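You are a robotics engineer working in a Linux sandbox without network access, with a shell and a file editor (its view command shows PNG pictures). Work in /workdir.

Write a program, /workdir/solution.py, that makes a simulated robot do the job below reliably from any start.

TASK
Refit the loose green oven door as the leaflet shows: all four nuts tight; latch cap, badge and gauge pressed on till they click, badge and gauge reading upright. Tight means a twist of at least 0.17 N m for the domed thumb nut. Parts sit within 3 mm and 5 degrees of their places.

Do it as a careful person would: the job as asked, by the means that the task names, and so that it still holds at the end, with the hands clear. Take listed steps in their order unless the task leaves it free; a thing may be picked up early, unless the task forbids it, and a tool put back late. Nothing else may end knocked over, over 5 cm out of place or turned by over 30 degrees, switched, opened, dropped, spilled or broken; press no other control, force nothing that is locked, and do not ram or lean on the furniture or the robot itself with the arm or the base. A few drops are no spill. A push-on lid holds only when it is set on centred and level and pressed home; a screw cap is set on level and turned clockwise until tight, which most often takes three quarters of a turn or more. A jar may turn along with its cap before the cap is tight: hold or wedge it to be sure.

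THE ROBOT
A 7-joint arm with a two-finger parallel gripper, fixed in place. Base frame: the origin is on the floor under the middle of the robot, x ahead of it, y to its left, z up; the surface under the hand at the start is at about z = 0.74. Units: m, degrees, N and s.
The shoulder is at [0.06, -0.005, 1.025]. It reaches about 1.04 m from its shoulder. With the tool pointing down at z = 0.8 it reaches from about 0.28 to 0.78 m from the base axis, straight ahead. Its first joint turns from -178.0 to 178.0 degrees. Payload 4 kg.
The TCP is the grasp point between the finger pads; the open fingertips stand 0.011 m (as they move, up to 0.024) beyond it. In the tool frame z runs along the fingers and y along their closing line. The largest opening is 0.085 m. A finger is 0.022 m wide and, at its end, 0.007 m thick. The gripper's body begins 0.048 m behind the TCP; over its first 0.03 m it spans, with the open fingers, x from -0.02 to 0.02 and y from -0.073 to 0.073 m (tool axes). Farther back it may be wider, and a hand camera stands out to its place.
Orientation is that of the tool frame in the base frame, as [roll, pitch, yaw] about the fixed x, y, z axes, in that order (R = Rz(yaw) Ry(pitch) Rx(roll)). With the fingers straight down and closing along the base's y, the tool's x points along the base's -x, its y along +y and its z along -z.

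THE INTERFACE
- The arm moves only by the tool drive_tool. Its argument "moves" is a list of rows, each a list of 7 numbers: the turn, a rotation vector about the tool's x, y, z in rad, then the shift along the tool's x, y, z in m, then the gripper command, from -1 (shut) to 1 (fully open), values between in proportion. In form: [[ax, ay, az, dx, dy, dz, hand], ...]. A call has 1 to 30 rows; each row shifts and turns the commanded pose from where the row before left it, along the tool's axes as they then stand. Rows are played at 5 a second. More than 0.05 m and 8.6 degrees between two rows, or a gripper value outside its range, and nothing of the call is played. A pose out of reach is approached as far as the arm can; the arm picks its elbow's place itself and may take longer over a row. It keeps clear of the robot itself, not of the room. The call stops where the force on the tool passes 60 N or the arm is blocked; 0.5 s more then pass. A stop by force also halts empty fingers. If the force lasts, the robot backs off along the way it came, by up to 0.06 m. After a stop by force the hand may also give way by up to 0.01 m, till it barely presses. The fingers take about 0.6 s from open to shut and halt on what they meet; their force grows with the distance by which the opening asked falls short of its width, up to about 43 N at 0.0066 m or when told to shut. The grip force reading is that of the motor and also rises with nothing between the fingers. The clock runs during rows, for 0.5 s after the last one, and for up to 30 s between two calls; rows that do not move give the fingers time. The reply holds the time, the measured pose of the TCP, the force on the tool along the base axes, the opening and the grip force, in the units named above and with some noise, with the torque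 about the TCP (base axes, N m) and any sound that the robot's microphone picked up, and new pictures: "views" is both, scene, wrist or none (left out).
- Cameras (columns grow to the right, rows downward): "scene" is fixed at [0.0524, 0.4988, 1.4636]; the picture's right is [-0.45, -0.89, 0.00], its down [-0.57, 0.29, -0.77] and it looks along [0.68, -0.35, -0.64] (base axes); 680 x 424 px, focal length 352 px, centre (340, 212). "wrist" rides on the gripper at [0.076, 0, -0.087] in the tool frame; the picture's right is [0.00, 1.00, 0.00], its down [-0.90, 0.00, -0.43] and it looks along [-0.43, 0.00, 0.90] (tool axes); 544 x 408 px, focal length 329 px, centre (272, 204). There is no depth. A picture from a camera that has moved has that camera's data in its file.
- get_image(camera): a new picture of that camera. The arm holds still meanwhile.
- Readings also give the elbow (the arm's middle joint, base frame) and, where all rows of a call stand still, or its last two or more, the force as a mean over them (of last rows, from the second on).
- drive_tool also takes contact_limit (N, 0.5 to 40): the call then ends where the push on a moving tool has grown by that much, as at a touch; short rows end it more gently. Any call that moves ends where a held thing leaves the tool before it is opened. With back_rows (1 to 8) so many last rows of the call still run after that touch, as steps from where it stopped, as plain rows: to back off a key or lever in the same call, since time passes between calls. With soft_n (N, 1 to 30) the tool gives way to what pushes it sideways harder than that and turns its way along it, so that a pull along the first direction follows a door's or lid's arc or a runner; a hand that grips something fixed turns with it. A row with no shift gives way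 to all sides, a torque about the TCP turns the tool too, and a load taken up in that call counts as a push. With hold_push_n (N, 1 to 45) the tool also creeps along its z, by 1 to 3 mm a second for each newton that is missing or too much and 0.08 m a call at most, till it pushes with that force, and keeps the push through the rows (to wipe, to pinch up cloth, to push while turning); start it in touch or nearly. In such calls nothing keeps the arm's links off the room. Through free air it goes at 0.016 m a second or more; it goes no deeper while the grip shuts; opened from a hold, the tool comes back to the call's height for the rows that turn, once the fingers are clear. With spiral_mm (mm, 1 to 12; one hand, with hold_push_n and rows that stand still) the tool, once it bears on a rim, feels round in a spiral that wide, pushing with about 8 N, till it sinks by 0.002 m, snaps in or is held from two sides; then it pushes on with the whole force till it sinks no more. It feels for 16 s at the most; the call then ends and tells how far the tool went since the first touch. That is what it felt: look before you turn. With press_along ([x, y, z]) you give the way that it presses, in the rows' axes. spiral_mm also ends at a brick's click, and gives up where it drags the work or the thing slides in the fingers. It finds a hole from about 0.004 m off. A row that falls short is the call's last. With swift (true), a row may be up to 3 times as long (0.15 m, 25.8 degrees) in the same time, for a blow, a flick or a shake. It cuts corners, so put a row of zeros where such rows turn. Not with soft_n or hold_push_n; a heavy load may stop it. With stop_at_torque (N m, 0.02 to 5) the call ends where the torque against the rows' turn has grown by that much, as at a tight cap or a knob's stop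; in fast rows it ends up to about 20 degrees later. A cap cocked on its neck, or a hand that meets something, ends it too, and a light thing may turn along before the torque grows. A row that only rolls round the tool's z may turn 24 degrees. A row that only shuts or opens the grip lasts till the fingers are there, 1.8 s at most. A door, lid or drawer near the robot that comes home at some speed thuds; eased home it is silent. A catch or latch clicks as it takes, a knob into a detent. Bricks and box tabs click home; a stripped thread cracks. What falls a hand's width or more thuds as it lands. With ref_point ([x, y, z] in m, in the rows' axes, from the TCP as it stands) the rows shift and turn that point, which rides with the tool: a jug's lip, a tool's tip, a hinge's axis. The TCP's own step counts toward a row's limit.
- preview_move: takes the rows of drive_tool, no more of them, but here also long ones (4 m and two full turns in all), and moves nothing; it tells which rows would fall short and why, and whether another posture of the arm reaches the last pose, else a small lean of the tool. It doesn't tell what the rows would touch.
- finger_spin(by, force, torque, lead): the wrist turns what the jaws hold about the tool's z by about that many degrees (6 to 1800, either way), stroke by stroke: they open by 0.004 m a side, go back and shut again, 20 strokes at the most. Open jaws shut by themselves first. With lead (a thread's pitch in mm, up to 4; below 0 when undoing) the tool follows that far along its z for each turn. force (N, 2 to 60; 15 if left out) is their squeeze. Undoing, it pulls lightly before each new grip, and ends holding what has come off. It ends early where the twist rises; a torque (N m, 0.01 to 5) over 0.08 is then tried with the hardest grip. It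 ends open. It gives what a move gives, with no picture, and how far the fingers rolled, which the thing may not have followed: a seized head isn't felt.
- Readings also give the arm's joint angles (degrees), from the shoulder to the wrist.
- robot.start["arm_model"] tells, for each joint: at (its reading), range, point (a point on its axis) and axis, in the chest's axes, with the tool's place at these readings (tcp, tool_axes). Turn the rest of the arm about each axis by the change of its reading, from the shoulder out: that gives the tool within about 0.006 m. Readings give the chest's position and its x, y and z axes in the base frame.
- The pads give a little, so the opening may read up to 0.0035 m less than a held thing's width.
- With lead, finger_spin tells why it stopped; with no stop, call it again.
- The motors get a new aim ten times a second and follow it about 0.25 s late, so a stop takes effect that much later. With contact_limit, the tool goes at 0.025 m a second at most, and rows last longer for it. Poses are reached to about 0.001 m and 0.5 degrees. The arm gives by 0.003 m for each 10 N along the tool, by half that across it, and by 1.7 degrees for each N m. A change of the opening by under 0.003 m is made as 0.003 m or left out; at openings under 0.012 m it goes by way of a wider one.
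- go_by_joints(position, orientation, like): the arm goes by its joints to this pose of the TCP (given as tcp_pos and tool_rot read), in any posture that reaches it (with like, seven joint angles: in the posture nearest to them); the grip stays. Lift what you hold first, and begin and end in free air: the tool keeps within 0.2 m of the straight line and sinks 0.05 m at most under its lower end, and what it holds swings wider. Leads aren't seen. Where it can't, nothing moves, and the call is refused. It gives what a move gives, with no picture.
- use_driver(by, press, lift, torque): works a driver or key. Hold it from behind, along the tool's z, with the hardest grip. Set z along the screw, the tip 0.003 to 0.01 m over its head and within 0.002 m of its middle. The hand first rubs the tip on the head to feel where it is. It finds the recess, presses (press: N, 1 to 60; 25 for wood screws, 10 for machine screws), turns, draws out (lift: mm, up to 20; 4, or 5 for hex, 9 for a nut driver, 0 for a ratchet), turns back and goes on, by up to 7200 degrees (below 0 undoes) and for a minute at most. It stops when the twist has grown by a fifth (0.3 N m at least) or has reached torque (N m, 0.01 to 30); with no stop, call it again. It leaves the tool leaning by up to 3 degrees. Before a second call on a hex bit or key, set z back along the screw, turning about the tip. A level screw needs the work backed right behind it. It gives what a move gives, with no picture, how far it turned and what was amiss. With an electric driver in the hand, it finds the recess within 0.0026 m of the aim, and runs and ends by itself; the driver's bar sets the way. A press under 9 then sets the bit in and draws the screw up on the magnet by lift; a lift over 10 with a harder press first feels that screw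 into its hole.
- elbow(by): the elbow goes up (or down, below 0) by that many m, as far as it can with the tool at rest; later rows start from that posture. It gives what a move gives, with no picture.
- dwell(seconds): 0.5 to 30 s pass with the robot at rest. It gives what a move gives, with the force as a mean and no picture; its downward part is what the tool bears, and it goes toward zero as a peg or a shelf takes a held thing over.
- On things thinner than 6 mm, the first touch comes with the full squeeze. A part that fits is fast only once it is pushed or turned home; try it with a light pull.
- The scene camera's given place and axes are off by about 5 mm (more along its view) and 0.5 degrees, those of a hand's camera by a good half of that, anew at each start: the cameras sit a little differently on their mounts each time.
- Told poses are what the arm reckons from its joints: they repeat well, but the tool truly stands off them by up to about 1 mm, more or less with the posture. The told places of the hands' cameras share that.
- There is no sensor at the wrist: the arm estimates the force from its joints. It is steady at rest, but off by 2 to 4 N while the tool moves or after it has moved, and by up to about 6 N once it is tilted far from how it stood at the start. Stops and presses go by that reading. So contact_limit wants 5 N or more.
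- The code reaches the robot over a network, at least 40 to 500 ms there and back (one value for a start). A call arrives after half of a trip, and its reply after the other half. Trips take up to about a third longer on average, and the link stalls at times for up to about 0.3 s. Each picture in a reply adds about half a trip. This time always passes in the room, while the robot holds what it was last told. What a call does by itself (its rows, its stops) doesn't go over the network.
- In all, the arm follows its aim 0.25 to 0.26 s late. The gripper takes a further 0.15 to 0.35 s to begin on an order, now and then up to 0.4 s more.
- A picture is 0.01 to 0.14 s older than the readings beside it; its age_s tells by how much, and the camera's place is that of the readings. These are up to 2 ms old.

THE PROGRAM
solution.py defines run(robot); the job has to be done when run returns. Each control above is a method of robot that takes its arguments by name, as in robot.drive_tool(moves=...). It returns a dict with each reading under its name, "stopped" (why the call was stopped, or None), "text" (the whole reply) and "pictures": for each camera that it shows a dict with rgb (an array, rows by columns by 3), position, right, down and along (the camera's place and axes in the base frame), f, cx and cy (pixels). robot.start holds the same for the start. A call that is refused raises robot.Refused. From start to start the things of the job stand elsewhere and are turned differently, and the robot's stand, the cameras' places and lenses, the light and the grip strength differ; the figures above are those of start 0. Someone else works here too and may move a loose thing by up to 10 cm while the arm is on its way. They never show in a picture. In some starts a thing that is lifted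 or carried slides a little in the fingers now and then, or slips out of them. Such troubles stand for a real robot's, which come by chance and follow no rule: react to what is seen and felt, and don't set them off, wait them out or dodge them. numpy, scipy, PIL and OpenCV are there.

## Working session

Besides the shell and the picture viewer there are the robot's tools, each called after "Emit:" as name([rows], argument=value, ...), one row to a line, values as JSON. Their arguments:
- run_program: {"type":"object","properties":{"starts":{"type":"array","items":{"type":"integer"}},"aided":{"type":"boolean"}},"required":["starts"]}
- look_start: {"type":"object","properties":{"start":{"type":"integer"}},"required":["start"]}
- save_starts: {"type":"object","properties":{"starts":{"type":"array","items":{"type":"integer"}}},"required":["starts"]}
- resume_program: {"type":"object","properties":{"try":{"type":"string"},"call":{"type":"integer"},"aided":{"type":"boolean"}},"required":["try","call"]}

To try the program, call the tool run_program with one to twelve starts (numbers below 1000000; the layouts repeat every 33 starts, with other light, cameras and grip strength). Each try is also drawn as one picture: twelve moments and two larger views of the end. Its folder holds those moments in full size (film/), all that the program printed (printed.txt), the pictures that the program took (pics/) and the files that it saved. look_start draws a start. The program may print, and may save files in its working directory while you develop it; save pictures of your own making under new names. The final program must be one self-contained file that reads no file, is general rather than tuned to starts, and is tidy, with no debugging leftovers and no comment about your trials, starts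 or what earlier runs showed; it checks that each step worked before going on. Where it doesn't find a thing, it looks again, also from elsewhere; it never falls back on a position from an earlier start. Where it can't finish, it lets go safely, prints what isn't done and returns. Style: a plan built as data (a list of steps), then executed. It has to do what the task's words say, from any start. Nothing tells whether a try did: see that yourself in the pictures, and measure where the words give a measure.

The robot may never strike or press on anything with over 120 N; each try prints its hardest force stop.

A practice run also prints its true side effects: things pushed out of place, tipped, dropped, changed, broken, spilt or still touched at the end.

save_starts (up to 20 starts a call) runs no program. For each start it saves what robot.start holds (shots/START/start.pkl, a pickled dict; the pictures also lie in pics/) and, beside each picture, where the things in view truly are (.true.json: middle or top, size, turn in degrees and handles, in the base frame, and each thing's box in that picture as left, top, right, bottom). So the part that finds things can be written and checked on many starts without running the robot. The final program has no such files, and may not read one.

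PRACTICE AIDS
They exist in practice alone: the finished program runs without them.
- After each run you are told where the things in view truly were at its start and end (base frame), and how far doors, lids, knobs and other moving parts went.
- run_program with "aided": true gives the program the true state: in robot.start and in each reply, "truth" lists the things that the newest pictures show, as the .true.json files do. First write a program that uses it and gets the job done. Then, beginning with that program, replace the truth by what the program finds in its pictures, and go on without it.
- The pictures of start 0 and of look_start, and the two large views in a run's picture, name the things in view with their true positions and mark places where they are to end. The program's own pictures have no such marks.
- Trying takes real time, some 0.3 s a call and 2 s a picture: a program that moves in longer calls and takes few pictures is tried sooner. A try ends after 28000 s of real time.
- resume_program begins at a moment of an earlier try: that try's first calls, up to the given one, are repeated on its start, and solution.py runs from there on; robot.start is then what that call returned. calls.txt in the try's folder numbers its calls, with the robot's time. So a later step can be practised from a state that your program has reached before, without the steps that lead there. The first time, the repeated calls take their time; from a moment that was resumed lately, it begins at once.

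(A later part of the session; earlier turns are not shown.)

```bash
cd /workdir/dev; cat src/c_shapes.py src/d_views.py
```

```text
# ---------------------------------------------------------------- shapes (in mm)

def lattice(xs, ys, zs, spacing):
    axes = [np.linspace(a, b, int(np.ceil((b - a) / spacing)) + 1) for a, b in (xs, ys, zs)]
    return np.stack(np.meshgrid(*axes), -1).reshape(-1, 3)


def circle(r, z, x=0.0, y=0.0, n=32):
    a = np.arange(n) * 2 * np.pi / n
    return np.c_[x + r * np.cos(a), y + r * np.sin(a), np.full(n, z)]


def turned(profile, x=0.0, y=0.0, n=32):
    return np.vstack([circle(r, z, x, y, n) for r, z in profile])


def oblong(x0, x1, width, z, radii, inset=0.0, y=0.0):
    (left, right), h = radii, width / 2
    corners = [(x1 - right, h - right, right), (x0 + left, h - left, left),
               (x0 + left, left - h, left), (x1 - right, right - h, right)]
    return np.array([(cx + max(r - inset, 0.05) * np.cos(a), y + cy + max(r - inset, 0.05) * np.sin(a), z)
                     for k, (cx, cy, r) in enumerate(corners) for a in (k + np.linspace(0, 1, 6)) * np.pi / 2])


def slab(x0, x1, width, z0, z1, radii, fillet, y=0.0):
    return np.vstack([oblong(x0, x1, width, z, radii, fillet * (1 - np.cos(a)), y)
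                      for a in np.linspace(0, np.pi / 2, 4 if fillet > 2 else 2)
                      for z in (z0 + fillet * (1 - np.sin(a)), z1 - fillet * (1 - np.sin(a)))])


def pin(x, y, r, foot, top):
    return turned([(r, foot), (r, top - 1.1), (r - 1.1, top)], x, y, 16)


class Rim:
    """A closed line on a thing; dark where its inside is darker than its outside."""

    def __init__(self, points, weight=1.0, dark=False):
        self.points, self.weight, self.dark = points * MM, weight, dark
        self.skin = self.points[::4]

    def line(self, pixels):
        return np.arange(len(pixels))

    def hides(self, eye, points):
        return np.zeros(len(points), bool)


class Lump(Rim):
    """A convex piece of a thing, seen by its outline."""

    def __init__(self, points, weight=1.0, dark=False):
        super().__init__(points, weight, dark)
        self.faces = np.unique(ConvexHull(self.points).equations.round(7), axis=0)
        low, high = self.points.min(0), self.points.max(0)
        inside = lattice((low[0], high[0]), (low[1], high[1]), [(low[2] + high[2]) / 2] * 2, 9 * MM)
        inside = inside[(inside @ self.faces[:, :3].T + self.faces[:, 3]).max(1) < 1.5 * MM]
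        self.skin = np.vstack([self.points[self.points[:, 2] > (low[2] + high[2]) / 2 - MM][::2],
                               inside * (1, 1, 0) + (0, 0, high[2])])

    def line(self, pixels):
        return cv2.convexHull(pixels.astype(np.float32), clockwise=True, returnPoints=False)[:, 0]

    def hides(self, eye, points):
        a = self.faces[:, :3] @ eye + self.faces[:, 3] + 0.4 * MM
        b = points @ self.faces[:, :3].T + self.faces[:, 3] + 0.4 * MM
        t = a / (a - b + 1e-12)
        enter = np.where((a > 0) & (b <= 0), t, 0).max(1)
        leave = np.where((a <= 0) & (b > 0), t, 1).min(1)
        return (enter < leave) & ~((a > 0) & (b > 0)).any(1)


def hidden(shape, T, eye, points):
    eye, points = apply(inv(T), eye), apply(inv(T), points)
    return np.any([piece.hides(eye, points) for piece in shape], axis=0)


def skin(shape, T):
    """Points all over the upper side of a shape."""
    return apply(T, np.vstack([piece.skin for piece in shape]))


LEAFLET = [Rim(np.array([(-210, 0, 0), (210, 0, 0)]), 0.3),
           *[Rim(np.array([(u, 0, 0), (u, v, z)])) for u in (-210, 210) for v, z in ((100, 198), (193, 1))]]
DOOR_HALF, DOOR_TOP = (194.65, 134.4), 34.0
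DOOR = [Lump(slab(-194.65, 194.65, 268.8, 0, DOOR_TOP, (10, 10), 9.9), 0.3, dark=True),
        Lump(slab(-180, -166, 28, DOOR_TOP, 41.3, (0.6, 0.6), 0.5, y=-60)),
        Rim(circle(23.5, 38, 25, 70)), Rim(circle(27, 38, 25, 70)),
        Lump(pin(-95, -60, 3.6, DOOR_TOP, 58)),
        *[Lump(pin(135, v, 3.0, DOOR_TOP, 54)) for v in (75, -75)],
        *[Lump(pin(102, v, 2.9, DOOR_TOP, 42)) for v in (75, -75)],
        *[Lump(pin(u, -85, 2.2, DOOR_TOP, 39.5)) for u in (-10, 60)],
        *[Lump(pin(u, 25, 2.9, DOOR_TOP, 80)) for u in (-172, -72)],
        *[Lump(pin(-173, v, 2.5, 41.3, 55)) for v in (-49, -71)]]


@dataclass(eq=False)
class Kind:
    name: str
    shape: list
    look: list                  # areas seen from above, the outline first, each with its log brightness on the table
    width: float                # between the fingers
    height: float
    length: float = 0.0         # 0 for a round thing
    level: float = 8.0          # the height at which it has that look
    cue: float = 0.1            # how far to go by colour (the straps) or parallax (the rest) instead

    @property
    def turns_matter(self):
        return bool(self.length) or self.name == 'gauge'


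def _kinds():
    def bar(length, width, radius):
        return oblong(-length / 2, length / 2, width, 0, (radius, radius))

    knuckle = turned([(11.2, -15), (11.2, 15)], n=24)[:, [0, 2, 1]] + (57.3, 0, 11.3)
    yield Kind('hinge strap',
               [Lump(slab(-69, 50, 22.4, 0, 11.3, (5.4, 5.4), 0.8)), Lump(knuckle),
                Rim(circle(3.75, 11.3, -52.3), dark=True), Rim(circle(3.75, 11.3, -19.3), dark=True)],
               [(bar(138, 23, 5), -0.8), (oblong(46, 69, 32, 0, (2, 2)), -0.8),
                (circle(3.7, 0, -52.3), -1.3), (circle(3.7, 0, -19.3), -1.3)], 22.4, 22.5, 138, cue=0.5)
    yield Kind('nut', [Lump(turned([(12.3, 0), (12.4, 8.8), (10.6, 12), (6.6, 15.6), (2.6, 18)]))],
               [(circle(12.5, 0), -0.17), (circle(10, 0), -0.07), (circle(7.5, 0), 0.05)], 24.2, 18, cue=0.6)
    yield Kind('latch bush',
               [Lump(turned([(10.7, 0), (10.7, 8)])), Rim(circle(10.5, 8), 0.5), Rim(circle(4.5, 8), dark=True)],
               [(circle(10.7, 0), -0.15), (circle(4.5, 0), -1.0)], 21.6, 8)
    yield Kind('latch bar',
               [Lump(slab(-65, 64, 13.5, 0, 8, (2.8, 5.2), 0.8)), Rim(circle(4.7, 8, 52.2), dark=True),
                Lump(turned([(4.8, 16), (7.7, 19.6), (7.7, 32), (5.8, 34)], 4.2), 2.0, dark=True)],
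               [(bar(129, 13.5, 4), -0.05), (circle(4.7, 0, 52.2), -1.0), (circle(8, 0, 4.2), -0.6)], 13.8, 34, 130)
    yield Kind('latch cap', [Lump(turned([(10.9, 0), (11, 10.5), (7.2, 13.9), (2, 15)]), dark=True)],
               [(circle(11.3, 0), -1.1)], 22, 15)
    yield Kind('pillar',
               [Lump(turned([(9.8, 0), (9.8, 26)])), Rim(circle(9.6, 26), 0.5), Rim(circle(3.3, 26), dark=True)],
               [(circle(14, 0), -0.15), (circle(9.8, 0), 0.15), (circle(3.3, 0), -0.9)], 19.4, 26, level=26)
    yield Kind('handle bar',
               [Lump(slab(-66, 64.5, 19.2, 0, 10.5, (4, 8.3), 1.5)),
                Rim(circle(4.3, 10.5, -51.2), dark=True), Rim(circle(4.3, 10.5, 48.8), dark=True)],
               [(oblong(-66, 64.5, 19.2, 0, (4, 8.3)), 0.1),
                (circle(4.3, 0, -51.2), -0.9), (circle(4.3, 0, 48.8), -0.9)], 19.8, 11, 132)
    yield Kind('gauge', [Lump(turned([(21.7, 0), (22, 17.5)])), Rim(circle(20, 17))],
               [(circle(22, 0), 0.15), (circle(8, 0), 0.08)], 44, 18, level=17)
    yield Kind('badge',
               [Lump(slab(-50, 50, 28, 0, 9.7, (0.6, 0.6), 0.5)),
                Rim(oblong(-46, 46, 19.2, 9.7, (1.5, 1.5)), 0.4), Rim(oblong(-47.3, 47.3, 21.6, 9.7, (2.5, 2.5)), 0.4)],
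               [(bar(100, 28, 1), 0.1), (bar(80, 8, 1), -0.15)], 28, 10, 100)
    yield Kind('hotplate lid', [Lump(turned([(15.5, 0), (15.5, 6), (10, 10), (3, 11)]))],
               [(circle(15.3, 0), 0.05)], 31, 11, cue=0.5)


KINDS = STRAP, NUT, BUSH, LATCH, CAP, PILLAR, HANDLE, GAUGE, BADGE, LID = list(_kinds())


# ---------------------------------------------------------------- pictures

def finger_tip(opening):
    """How far the fingertips stand beyond the TCP."""
    return np.sqrt((57.1 * MM) ** 2 - (opening / 2 - 5 * MM) ** 2) - 32.8 * MM


def finger_pieces(opening):
    """Convex pieces, in the tool frame, that cover both fingers."""
    y, z = opening / 2 / MM, finger_tip(opening) / MM
    pad = [(12, y - 1, z + 2.5), (12, y + 9, z + 2.5), (12, y - 1, z - 38), (12, y + 9, z - 38)]
    back = [(9, y + 5, z - 3), (9, y + 14, z - 6), (15, y + 30, z - 36), (15, y + 2, z - 42)]
    links = [(20, y + 2, z - 38), (20, y + 32, z - 38), (20, y / 2 + 58, z - 62), (20, y / 2 + 58, -80), (20, 6, -66)]
    return [np.array([(sx * a, side * b, c) for a, b, c in piece for sx in (1, -1)]) * MM
            for piece in (pad, back, links) for side in (1, -1)]


class View:
    """A picture with its camera's pose."""

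    def __init__(self, picture, mount=np.eye(4), tool=None, opening=None):
        self.rgb = cv2.GaussianBlur(picture['rgb'].astype(np.float32), (0, 0), 0.7)
        self.f, self.centre = picture['f'], np.array([picture['cx'], picture['cy']]) - 0.5
        axes = np.transpose([picture['right'], picture['down'], picture['along']])
        self.told = screw(picture['position'], Rot.from_matrix(axes).as_rotvec())
        self.pose, self.tool = self.told @ mount, tool
        self.gx, self.gy = cv2.Scharr(self.rgb, -1, 1, 0) / 32, cv2.Scharr(self.rgb, -1, 0, 1) / 32
        self.free = np.pad(np.ones(np.subtract(self.rgb.shape[:2], 6), np.uint8), 3)
        for piece in finger_pieces(opening) if tool is not None else []:
            cv2.fillConvexPoly(self.free, cv2.convexHull(self.project(apply(tool, piece)).round().astype(np.int32)), 0)

    def project(self, points):
        q = apply(inv(self.pose), points)
        return (self.f * q[..., :2] / np.maximum(q[..., 2:], 5 * MM) + self.centre).astype(np.float32)

    def sample(self, image, pixels, how=cv2.INTER_LINEAR):
        if pixels.ndim == 3:
            return cv2.remap(image, pixels.astype(np.float32), None, how)
        return self.sample(image, pixels[None], how)[0]

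    def sees(self, pixels):
        return self.sample(self.free, pixels, cv2.INTER_NEAREST) > 0

    def edges(self, shape, T, blockers=()):
        """The shape's visible edges: points on it, their pixels and outward normals, weights, darkness."""
        found, camera = [], inv(self.pose) @ T
        for piece in shape:
            corners = piece.points[apply(camera, piece.points)[:, 2] > 20 * MM]
            if len(corners) < len(piece.points):
                continue
            pixels = self.project(apply(T, corners))
            i = piece.line(pixels)
            j = np.roll(i, -1)
            sides = pixels[j] - pixels[i]
            lengths = norm(sides, axis=1) + 1e-9
            ends = np.r_[0, np.cumsum(lengths)]
            s = np.arange(1.0, min(ends[-1], 8000), 2.0)
            k = np.searchsorted(ends, s, 'right') - 1
            depth, t = apply(camera, corners)[:, 2], (s - ends[k]) / lengths[k]
            t = (t * depth[i[k]] / (t * depth[i[k]] + (1 - t) * depth[j[k]]))[:, None]
            found.append(np.c_[corners[i[k]] * (1 - t) + corners[j[k]] * t, sides[k][:, ::-1] * (-1, 1) / lengths[k, None],
                               np.full((len(k), 2), (piece.weight, piece.dark))])
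        found = np.vstack(found + [np.zeros((0, 7))])
        if len(found):
            found = found[self.sees(self.project(apply(T, found[:, :3])))]
        for other, place in [(shape, T), *blockers]:
            found = found[~hidden(other, place, self.pose[:3, 3], apply(T, found[:, :3]))]
        return found[:, :3], self.project(apply(T, found[:, :3])), found[:, 3:5], found[:, 5], found[:, 6] > 0

    def peaks(self, pixels, normals, dark, reach):
        """Offsets along the normals at which the picture has an edge, and how clear each is."""
        offsets = np.arange(-reach - 0.5, reach + 0.6, 0.5)
        at = pixels[:, None] + offsets[None, :, None] * normals[:, None]
        gx, gy = (self.sample(g, at, cv2.INTER_CUBIC) for g in (self.gx, self.gy))
        nx, ny = normals[:, 0, None, None], normals[:, 1, None, None]
        across, along = gx * nx + gy * ny, ((gy * nx - gx * ny) ** 2).mean(2)[:, 1:-1]
        steep = np.sqrt((across ** 2).mean(2)) * ~(dark[:, None] & (across.sum(2) < 0))
        before, here, after = steep[:, :-2], steep[:, 1:-1], steep[:, 2:]
        top = (here > before) & (here >= after)
        offsets = offsets[1:-1] + 0.25 * top * (after - before) / np.where(top, 2 * here - before - after, 1)
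        clear = top * here / (2 + here / 2 + steep.max(1, keepdims=True) / 2)
        return offsets, clear * (here ** 2 / (here ** 2 + along + 1e-6)) ** 2

    def flow(self, points, normals):
        """How far edges at these points move along their normals as the points shift and turn (mm, mrad)."""
        q = apply(inv(self.pose), points)
        slope = self.f / q[:, 2:] * np.c_[normals, -(normals * q[:, :2]).sum(1) / q[:, 2]]
        return np.c_[slope, np.cross(q, slope)] * MM


def carried_over(T):
    """Turns a small shift and turn in a frame into the same motion in the frame's parent."""
    R, p = T[:3, :3], T[:3, 3]
    return np.block([[R, np.cross(p, R.T).T], [np.zeros((3, 3)), R]])


def settle(terms, stiffness, start, sigma):
    """Robust least squares over edges that each have several candidates; returns the step and the match."""
    x, match = np.zeros(len(stiffness)), 0.0
    for _ in range(12):
        H, b, best, total = np.diag(stiffness), -stiffness * start, 0.0, 40.0
        for columns, J, offsets, clear, weights in terms:
            liking = clear * np.exp(-(offsets - (J @ x[columns])[:, None]) ** 2 / (2 * sigma ** 2))
            H[np.ix_(columns, columns)] += (J.T * (weights * liking.sum(1))) @ J
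            b[columns] += J.T @ (weights * (liking * offsets).sum(1))
            best, total = best + weights @ liking.max(1), total + weights.sum()
        x, match = np.linalg.solve(H, b), best / total
    return x, match


FIXED = 1e7
LYING = np.array([0.02, 0.02, FIXED, FIXED, FIXED, 0.001])
ROUGH, FINE = [(7, 3.5), (5, 2.0), (3, 1.2), (3, 0.8)], [(4, 1.8), (3, 1.1), (3, 0.8)]


def fit(shape, T, views, passes=FINE, stiffness=LYING, blockers=()):
    """Moves the shape onto the edges in the views; returns its pose and how well it matches (0 to 1)."""
    moved, match = np.zeros(6), 0.0
    for reach, sigma in passes:
        terms = []
        for view in views:
            points, pixels, normals, weights, dark = view.edges(shape, T, blockers)
            if len(points):
                J = view.flow(apply(T, points), normals) @ carried_over(inv(view.pose) @ T)
                terms.append((np.arange(6), J, *view.peaks(pixels, normals, dark, reach), weights))
        step, match = settle(terms, stiffness, moved, sigma)
        T, moved = T @ screw(step[:3] * MM, step[3:] * MM), moved + step
    return T, match


def calibrate(views, door):
    """Fits the door and the hand camera's error on its mount together; returns both, and the match."""
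    state = np.zeros(12 + 6 * len(views))
    stiffness = np.r_[LYING, [0.3] * 3, [0.1] * 3, np.tile([40.0] * 3 + [10.0] * 3, len(views))]
    for reach, sigma in [(10, 5), (8, 3.5), (5, 2), (4, 1.3), (3, 0.9), (3, 0.7)]:
        terms = []
        for i, view in enumerate(views):
            points, pixels, normals, weights, dark = view.edges(DOOR, door)
            if len(points):
                flow = view.flow(apply(door, points), normals)
                J = np.c_[flow @ carried_over(inv(view.pose) @ door), -flow, -flow]
                terms.append((np.r_[:12, 12 + 6 * i:18 + 6 * i], J, *view.peaks(pixels, normals, dark, reach), weights))
        step, match = settle(terms, stiffness, state, sigma)
        state += step
        door = door @ screw(step[:3] * MM, step[3:6] * MM)
        for view, own in zip(views, state[12:].reshape(-1, 6) + state[6:12]):
            view.pose = view.told @ screw(own[:3] * MM, own[3:] * MM)
    return door, screw(state[6:9] * MM, state[9:12] * MM), match
```

```bash
cd /workdir/dev; cat src/e_finding.py src/f_grips.py
```

```text
# ---------------------------------------------------------------- finding things

def grid(frame, box, cell, height):
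    u, v = np.meshgrid(np.arange(box[0], box[1], cell), np.arange(box[2], box[3], cell))
    return apply(frame, np.dstack([u, v, np.full(u.shape, height)]) * MM)


def blur(image, sigma):
    return cv2.GaussianBlur(image, (0, 0), sigma)


def greenness(views, points):
    """How much greener than the light things round them the points of a level plane look (0 to 1)."""
    green, seen = np.zeros((2, *points.shape[:2]), np.float32)
    for view in views:
        rgb = blur(view.rgb, 1.0) + 8
        tint, light, pixels = np.log(rgb[..., 1] / rgb[..., 0]), rgb.mean(2), view.project(points)
        tint -= np.median(tint[light >= np.percentile(light, 75)])
        green += view.sample(np.clip((tint - 0.03) / 0.12, 0, 1), pixels) * view.sees(pixels)
        seen += view.sees(pixels)
    return np.where(seen > 0, green / np.maximum(seen, 1), 0.3).astype(np.float32)


def spot_door(views, centre, reach, cell):
    """The door's rough pose near centre, by its colour, with its long edge facing the robot."""
    points = grid(pose((*centre[:2], TABLE)), (-reach, reach, -reach, reach), cell, DOOR_TOP - 6)
    green = greenness(views, points)
    x, y = np.meshgrid(*[np.arange(-(280 // cell), 280 // cell + 1) * cell] * 2)
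    best = -1.0, None
    for yaw in np.arange(0, 180, 1.5):
        c, s = np.cos(np.radians(yaw)), np.sin(np.radians(yaw))
        outside = np.maximum(abs(x * c + y * s) - 195, abs(y * c - x * s) - 135)
        body = np.clip(0.5 - outside / cell, 0, 1)
        border = (1 - body) * (outside < 24)
        match = cv2.filter2D(green, -1, body / body.sum() - 0.6 * border / border.sum())
        if match.max() > best[0]:
            best = match.max(), pose((*points.reshape(-1, 3)[match.argmax(), :2], TABLE), yaw)
    match, door = best
    return door @ pose(yaw=0 if door[:3, 1] @ (door[:3, 3] - SHOULDER) > 0 else 180), match


def spot_leaflet(views, door):
    """The pose of the leaflet that leans behind the door."""
    fits = [fit(LEAFLET, door @ pose((u * MM, 0.165, 0)), views, [(12, 6), (6, 3), (3, 1.2)], LYING / 4)
            for u in range(-100, 101, 20)]
    return max(fits, key=lambda found: found[1])[0]


def flattened(views, points, fine, coarse):
    """Each view's local contrast on a level plane, and its weight there."""
    contrast, weights = np.zeros((2, len(views), *points.shape[:2]), np.float32)
    for i, view in enumerate(views):
        pixels, ray = view.project(points), view.pose[:3, 3] - points
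        seen = cv2.erode(view.sees(pixels).astype(np.float32), None)
        light = np.log(view.sample(view.rgb, pixels).mean(2) + 10) * seen
        contrast[i] = blur(light, fine) / (blur(seen, fine) + 1e-6) - blur(light, coarse) / (blur(seen, coarse) + 1e-6)
        weights[i] = seen * (ray[..., 2] / norm(ray, axis=2)) ** 3
    return contrast, weights


def relief(views, points):
    """Local contrast on a level plane, averaged over the views."""
    contrast, weights = flattened(views, points, 0.4, 12)
    return (contrast.clip(-0.3, 0.3) * weights ** 2).sum(0) / ((weights ** 2).sum(0) + 0.02)


def parallax(views, points):
    """How much the views disagree about a level plane: they do where a thing stands on it."""
    contrast, weights = flattened(views, points, 1.3, 5)
    contrast, total = contrast.clip(-0.2, 0.2), weights.sum(0) + 1e-6
    mean = (contrast * weights).sum(0) / total
    spread = ((contrast - mean) ** 2 * weights).sum(0) / (total - (weights ** 2).sum(0) / total + 1e-3)
    return np.sqrt(blur(spread, 2) / (0.15 * blur(mean ** 2, 2) + 4e-4)).clip(0, 2.5) / 2.5


def likeness(kind):
    """What relief and parallax show of a kind with its shadow round it, and the window to compare them in."""
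    half = int(max(kind.length, kind.width) / 2) + 18
    light, body = np.zeros((2, 8 * half + 4, 8 * half + 4), np.float32)
    for area, tone in kind.look:
        for image, value in ((light, tone), (body, 1.0)):
            cv2.fillConvexPoly(image, ((area[:, :2] + half) * 4 + 1.5).round().astype(np.int32), value)
    gap = cv2.distanceTransform((body == 0).astype(np.uint8), cv2.DIST_L2, 5) / 4
    light -= 0.33 * np.exp(-gap / 6) * (gap > 0)
    light, gap = (cv2.resize(image, None, fx=0.25, fy=0.25, interpolation=cv2.INTER_AREA) for image in (light, gap))
    light = blur(light, 1.0) - cv2.GaussianBlur(light, (0, 0), 12, borderType=cv2.BORDER_CONSTANT)
    return light.clip(-0.3, 0.3), 0.7 * (1 - gap / 7).clip(0, 1), ((15 - gap) / 4).clip(0, 1)


def correlation(image, pattern, window):
    window = window / window.sum()
    pattern = pattern - (pattern * window).sum()
    shared, mean, square = (cv2.filter2D(part, -1, kernel, borderType=cv2.BORDER_REPLICATE)
                            for part, kernel in ((image, pattern * window), (image, window), (image ** 2, window)))
    own = (pattern ** 2 * window).sum()
    return shared / np.sqrt(own * (np.maximum(square - mean ** 2, 0) + 0.1 * own))


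def candidates(kind, maps, allowed, frame, box):
    """The poses within the box at which the maps (relief and a cue) look most like the kind, and how much."""
    cell, images = 3 if kind.length else 1, likeness(kind)
    maps, half = [blur(image, 0.5 * cell)[::cell, ::cell] for image in maps], len(images[0]) // 2
    images, scores = [blur(image, 0.5 * cell) for image in images], []
    yaws = np.arange(0, 360, 5.0) if kind.length else [0.0]
    for yaw in yaws:
        back = pose((half, half, 0), -yaw) @ np.diag([cell, cell, 1, 1]) @ pose((-(half // cell), -(half // cell), 0))
        light, body, window = (cv2.warpAffine(image, back[:2, [0, 1, 3]], (2 * (half // cell) + 1,) * 2,
                                              flags=cv2.INTER_LINEAR | cv2.WARP_INVERSE_MAP) for image in images)
        scores.append((1 - kind.cue) * correlation(maps[0], light, window).clip(0.25, 1)
                      + kind.cue * correlation(maps[1], body, window))
    best, turn, found = np.where(allowed[::cell, ::cell], np.max(scores, 0), -1.0), np.argmax(scores, 0), []
    while len(found) < (5 if kind.length else 10) and best.max() > 0.2:
        row, column = np.unravel_index(best.argmax(), best.shape)
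        where = np.array([box[0] + column * cell, box[2] + row * cell, 0]) * MM
        found.append((frame @ pose(where, yaws[turn[row, column]]), float(best.max())))
        cv2.circle(best, (int(column), int(row)), int(max(14, kind.length / 4) / cell), -1.0, -1)
    return found


def ink(kind):
    """The print on the gauge or the badge, at four cells a mm."""
    image = np.zeros((161, 161) if kind is GAUGE else (65, 353), np.uint8)

    def cell(x, y):
        return round(4 * x) + image.shape[1] // 2, round(4 * y) + image.shape[0] // 2

    def write(text, edges, bottom, top):
        for letter, left, right in zip(text, edges, edges[1:]):
            glyph = cv2.putText(np.zeros((90, 90), np.uint8), letter, (12, 70), cv2.FONT_HERSHEY_TRIPLEX, 2, 255, 6)
            x, y, w, h = cv2.boundingRect(glyph)
            (x0, y0), (x1, y1) = cell(left + 0.3, bottom), cell(right - 0.3, top)
            image[y0:y1, x0:x1] = cv2.resize(glyph[y:y + h, x:x + w][::-1], (x1 - x0, y1 - y0),
                                             interpolation=cv2.INTER_AREA)

    if kind is BADGE:
        write('CAPSTOWELL', (-40.3, -32.3, -23.7, -16.5, -10.2, -2.5, 5.8, 17, 24.8, 32.6, 40.3), -4, 4)
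    else:
        write('OVEN', (-8, -3.8, -0.1, 3.3, 7.3), -13.3, -9.5)
        for i, angle in enumerate(np.radians(np.arange(202.5, -23, -22.5))):
            way = np.array([np.cos(angle), np.sin(angle)])
            cv2.line(image, cell(*way * (15 if i % 2 else 12.7)), cell(*way * 18), 200, 2, cv2.LINE_AA)
        cv2.line(image, cell(0, -2.2), cell(-17, -6.7), 255, 3, cv2.LINE_AA)
        cv2.circle(image, cell(0, -2.2), 9, 255, -1, cv2.LINE_AA)
        cv2.fillConvexPoly(image, np.array([cell(-3.2, 7.2), cell(3, 7.2), cell(0, 11.5)]), 220, cv2.LINE_AA)
    return image.astype(np.float32) / 255


def read_print(kind, T, view):
    """Turns the gauge's or the badge's pose so that its print is upright; also tells how well that shows."""
    pattern = ink(kind)
    pattern = blur(pattern, 8) - blur(pattern, 2)
    (rows, columns), level = np.array(pattern.shape) // 2, 17 if kind is GAUGE else 9.7
    y, x = np.mgrid[-rows:rows + 1, -columns:columns + 1]
    face = np.hypot(x, y) < 75 if kind is GAUGE else abs(y) < 26
    box = np.array([-columns - 6, columns + 6.5, -rows - 6, rows + 6.5]) / 4
    light = np.log(view.rgb[..., 1] + 10)

    def match(yaw):
        pixels = view.project(grid(T @ pose(yaw=yaw), box, 0.25, level))
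        flat = view.sample(light, pixels)
        flat = (flat - blur(flat, 8)) * view.sees(pixels)
        shared, square = (cv2.matchTemplate(a, b.astype(np.float32), cv2.TM_CCORR)
                          for a, b in ((flat, pattern * face), (flat ** 2, face)))
        return float((shared / np.sqrt((square.clip(0) + 1e-3) * (pattern[face] ** 2).sum())).max())

    yaw = max(range(0, 360, 4 if kind is GAUGE else 180), key=match)
    if kind is GAUGE:
        yaw = max(yaw + np.arange(-3, 3.1, 0.5), key=match)
    return T @ pose(yaw=yaw), match(yaw)


@dataclass(eq=False)
class Part:
    kind: Kind
    pose: np.ndarray
    score: float = 0.0

    def spine(self):
        half = max(self.kind.length - self.kind.width, 0) / 2 * MM
        return apply(self.pose, np.linspace((-half, 0, 0), (half, 0, 0), 15))

    def overlaps(self, other):
        gaps = norm((self.spine()[:, None] - other.spine())[..., :2], axis=2)
        return gaps.min() < (self.kind.width + other.kind.width) * 0.4 * MM


def find_parts(wanted, views, frame, box, door, known=(), doubted=()):
    """The likeliest place in the box for each wanted kind, clear of the known parts; the faint kinds come last."""
    reliefs = {level: relief(views, grid(frame, box, 1.0, level)) for level in {kind.level for kind in wanted}}
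    floor, chosen, wanted = grid(frame, box, 1.0, 0), [], list(wanted)
    standing = parallax(views, floor)
    on_door = (abs(apply(inv(door), floor)[..., :2]) < np.array(DOOR_HALF) * MM).all(2)
    allowed = (on_door == (frame[2, 3] > door[2, 3] + 10 * MM)).astype(np.uint8)
    for faint in (False, True):
        found = []
        for part in [*known, *chosen]:
            ends = (apply(inv(frame), part.spine()[[0, -1]])[:, :2] / MM - box[::2]).round().astype(int).tolist()
            cv2.line(allowed, *ends, 0, int(part.kind.width) + 16)
        for kind in [kind for kind in KINDS if kind in wanted and (kind in (NUT, LID)) == faint]:
            cue = greenness(views, grid(frame, box, 1.0, 8)) if kind is STRAP else standing
            for T, likely in candidates(kind, (reliefs[kind.level], cue), allowed, frame, box):
                near = [view for view in views if view.sees(view.project(T[None, :3, 3]))[0]]
                fitted, match = max((fit(kind.shape, T @ pose(yaw=yaw), near, ROUGH, blockers=[(DOOR[:1], door)])
                                     for yaw in ((0, 180) if kind.length else (0,))), key=lambda one: one[1])
                part = Part(kind, T if kind is NUT else fitted, likely + match)
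                part.score -= 0.2 * sum(part.kind is other.kind and part.overlaps(other) for other in doubted)
                if kind is not LID or part.score > 0.85:
                    found.append(part)
        for part in sorted(found, key=lambda part: -part.score):
            if part.kind in wanted and not any(part.overlaps(other) for other in [*known, *chosen]):
                chosen.append(part)
                wanted.remove(part.kind)
    return chosen


# ---------------------------------------------------------------- grips

@dataclass
class Hold:
    """A place to take a part by (mm)."""
    x: float                    # along the part
    width: float
    low: float                  # the fingertips over the part's underside
    cost: float = 0.0
    round: bool = False
    fits: bool = True           # good for fitting the part, not only for moving it


HOLDS = {
    STRAP: [Hold(-15, 22.4, 2), Hold(0, 22.4, 2, 3), Hold(-30, 22.4, 2, 6), Hold(18, 22.4, 2, 4, fits=False),
            Hold(-50, 22.4, 2, 20, fits=False)],
    LATCH: [Hold(38, 13.5, 1.5), Hold(28, 13.5, 1.5, 4), Hold(-20, 13.5, 1.5, 6, fits=False),
            Hold(4.2, 15.4, 18, 6, round=True, fits=False)],
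    HANDLE: [Hold(x, 19.2, 2, abs(x) / 3, fits=abs(x) < 20) for x in (0, -15, 15, -35, 35)],
    BADGE: [Hold(x, 28, 2, abs(x) / 2, fits=abs(x) < 20) for x in (0, -8, 8, -28, 28)],
    NUT: [Hold(0, 24.2, 2, round=True)],
    BUSH: [Hold(0, 21.4, 1.5, round=True)],
    CAP: [Hold(0, 22, 2.5, round=True)],
    PILLAR: [Hold(0, 19.4, 8, round=True)],
    GAUGE: [Hold(0, 44, 7, round=True)]}

LEAFLET_SHEET = np.vstack([lattice((-215, 215), (v, v), (2 * v + 10,) * 2, 15) for v in range(-5, 135, 6)]) * MM
SURROUNDINGS = np.vstack([lattice((478, 478), (-180, 60), (10, 80), 18), lattice((525, 525), (0, 270), (10, 205), 18),
                          lattice((-480, 480), (372, 372), (10, 430), 20)]) * MM


def clearance(tool, width, opening, points):
    """The least distance from the points to the fingers, the hand, its camera and the wrist."""
    y, tip = opening / 2 / MM, finger_tip(width) / MM
    boxes = np.array([(-11, 11, y + 7.5, tip - 38, tip), (-9, 9, y + 12, tip - 40, tip - 10),
                      (-13, 13, y + 20, tip - 50, tip - 25), (-20, 20, y + 28, -70, tip - 39),
                      (-38, 38, max(y + 31, 62), -100, -62), (0, 95, 48, -120, -72), (-50, 50, 50, -360, -95)]) * MM
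    x, y, z = apply(inv(tool), points).T[..., None]
    beyond = np.array([np.maximum(boxes[:, 0] - x, x - boxes[:, 1]), abs(y) - boxes[:, 2],
                       np.maximum(boxes[:, 3] - z, z - boxes[:, 4])])
    return (norm(beyond.clip(0), axis=0) + beyond.max(0).clip(None, 0)).min(initial=1.0)


@dataclass
class Grip:
    tool: np.ndarray
    opening: float
    hold: Hold
    fits: bool                  # the part can go from this grip straight onto its seat

    def squared(self, part):
        """The part's pose once the fingers have shut on it."""
        level = pose(self.tool[:3, 3], tilt_and_yaw(self.tool)[1])
        spot = inv(level) @ part.pose @ pose((self.hold.x * MM, 0, 0))
        yaw = heading(spot) if self.hold.round else 180 * round(heading(spot) / 180)
        return level @ pose(spot[:3, 3] * (1, 0, 1), yaw) @ pose((-self.hold.x * MM, 0, 0))


def reachable(tool):
    return not stretch(tool) and not stretch(raised(tool, 0.04)) and abs(winding(tool)) < 150


def strain(tool):
    """A cost that grows as the last joint nears its end."""
    return abs(winding(tool)) / 40 + (max(abs(winding(tool)) - 115, 0) / 6) ** 2


def plan_grip(part, seat, obstacles):
    """The best grip on a lying part: upright and square if that is in reach, and clear of the obstacles."""
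    base = part.pose[2, 3]
    near = obstacles[(norm(obstacles[:, :2] - part.pose[:2, 3], axis=1) < 0.3) & (obstacles[:, 2] > base + 3 * MM)]
    options = []
    for hold in HOLDS[part.kind]:
        spot = apply(part.pose, (hold.x * MM, 0, hold.low * MM))
        turns = [(yaw, 0) for yaw in range(0, 360, 15)] if hold.round else [
            (heading(part.pose) + end + skew, abs(skew)) for end in (0, 180) for skew in range(-50, 51, 10)]
        for (yaw, skew), lean in itertools.product(turns, [0, *range(-35, -5, 5), *range(10, 46, 5)]):
            tilt = np.radians(lean)
            tool = (downward(spot + (0, 0, 11 * MM * (abs(np.sin(tilt)) - 9 / 11 * np.sin(2 * tilt) * np.sin(tilt))), yaw, lean)
                    @ pose((9 * MM * np.sin(2 * tilt), 0, -finger_tip(hold.width * MM))))
            if not reachable(tool):
                continue
            fits, cost = hold.fits and not lean and not skew, hold.cost + abs(lean) / 2 + skew + strain(tool)
            if fits and part.kind.turns_matter:
                seated = seat @ inv(part.pose) @ tool
                fits, cost = reachable(seated), cost + min(strain(seated), 30)
            span = (hold.width + 22 * np.sin(np.radians(skew))) / np.cos(np.radians(skew))
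            for margin, extra in ((18, 0), (11, 8)):
                opening = min((span + margin) * MM, OPEN)
                options.append((cost + extra + 30 * (not fits), Grip(tool, opening, hold, fits)))
    best = np.inf, None
    for cost, grip in sorted(options, key=lambda option: option[0]):
        if cost >= best[0]:
            break
        room = clearance(grip.tool, grip.hold.width * MM, grip.opening, near) / MM
        cost += max(14 - room, 0) + 15 * max(2.5 - room, 0)
        best = min(best, (cost, grip), key=lambda option: option[0])
    if best[1] is None:
        raise Trouble(f'the {part.kind.name} is out of reach')
    return best[1]
```

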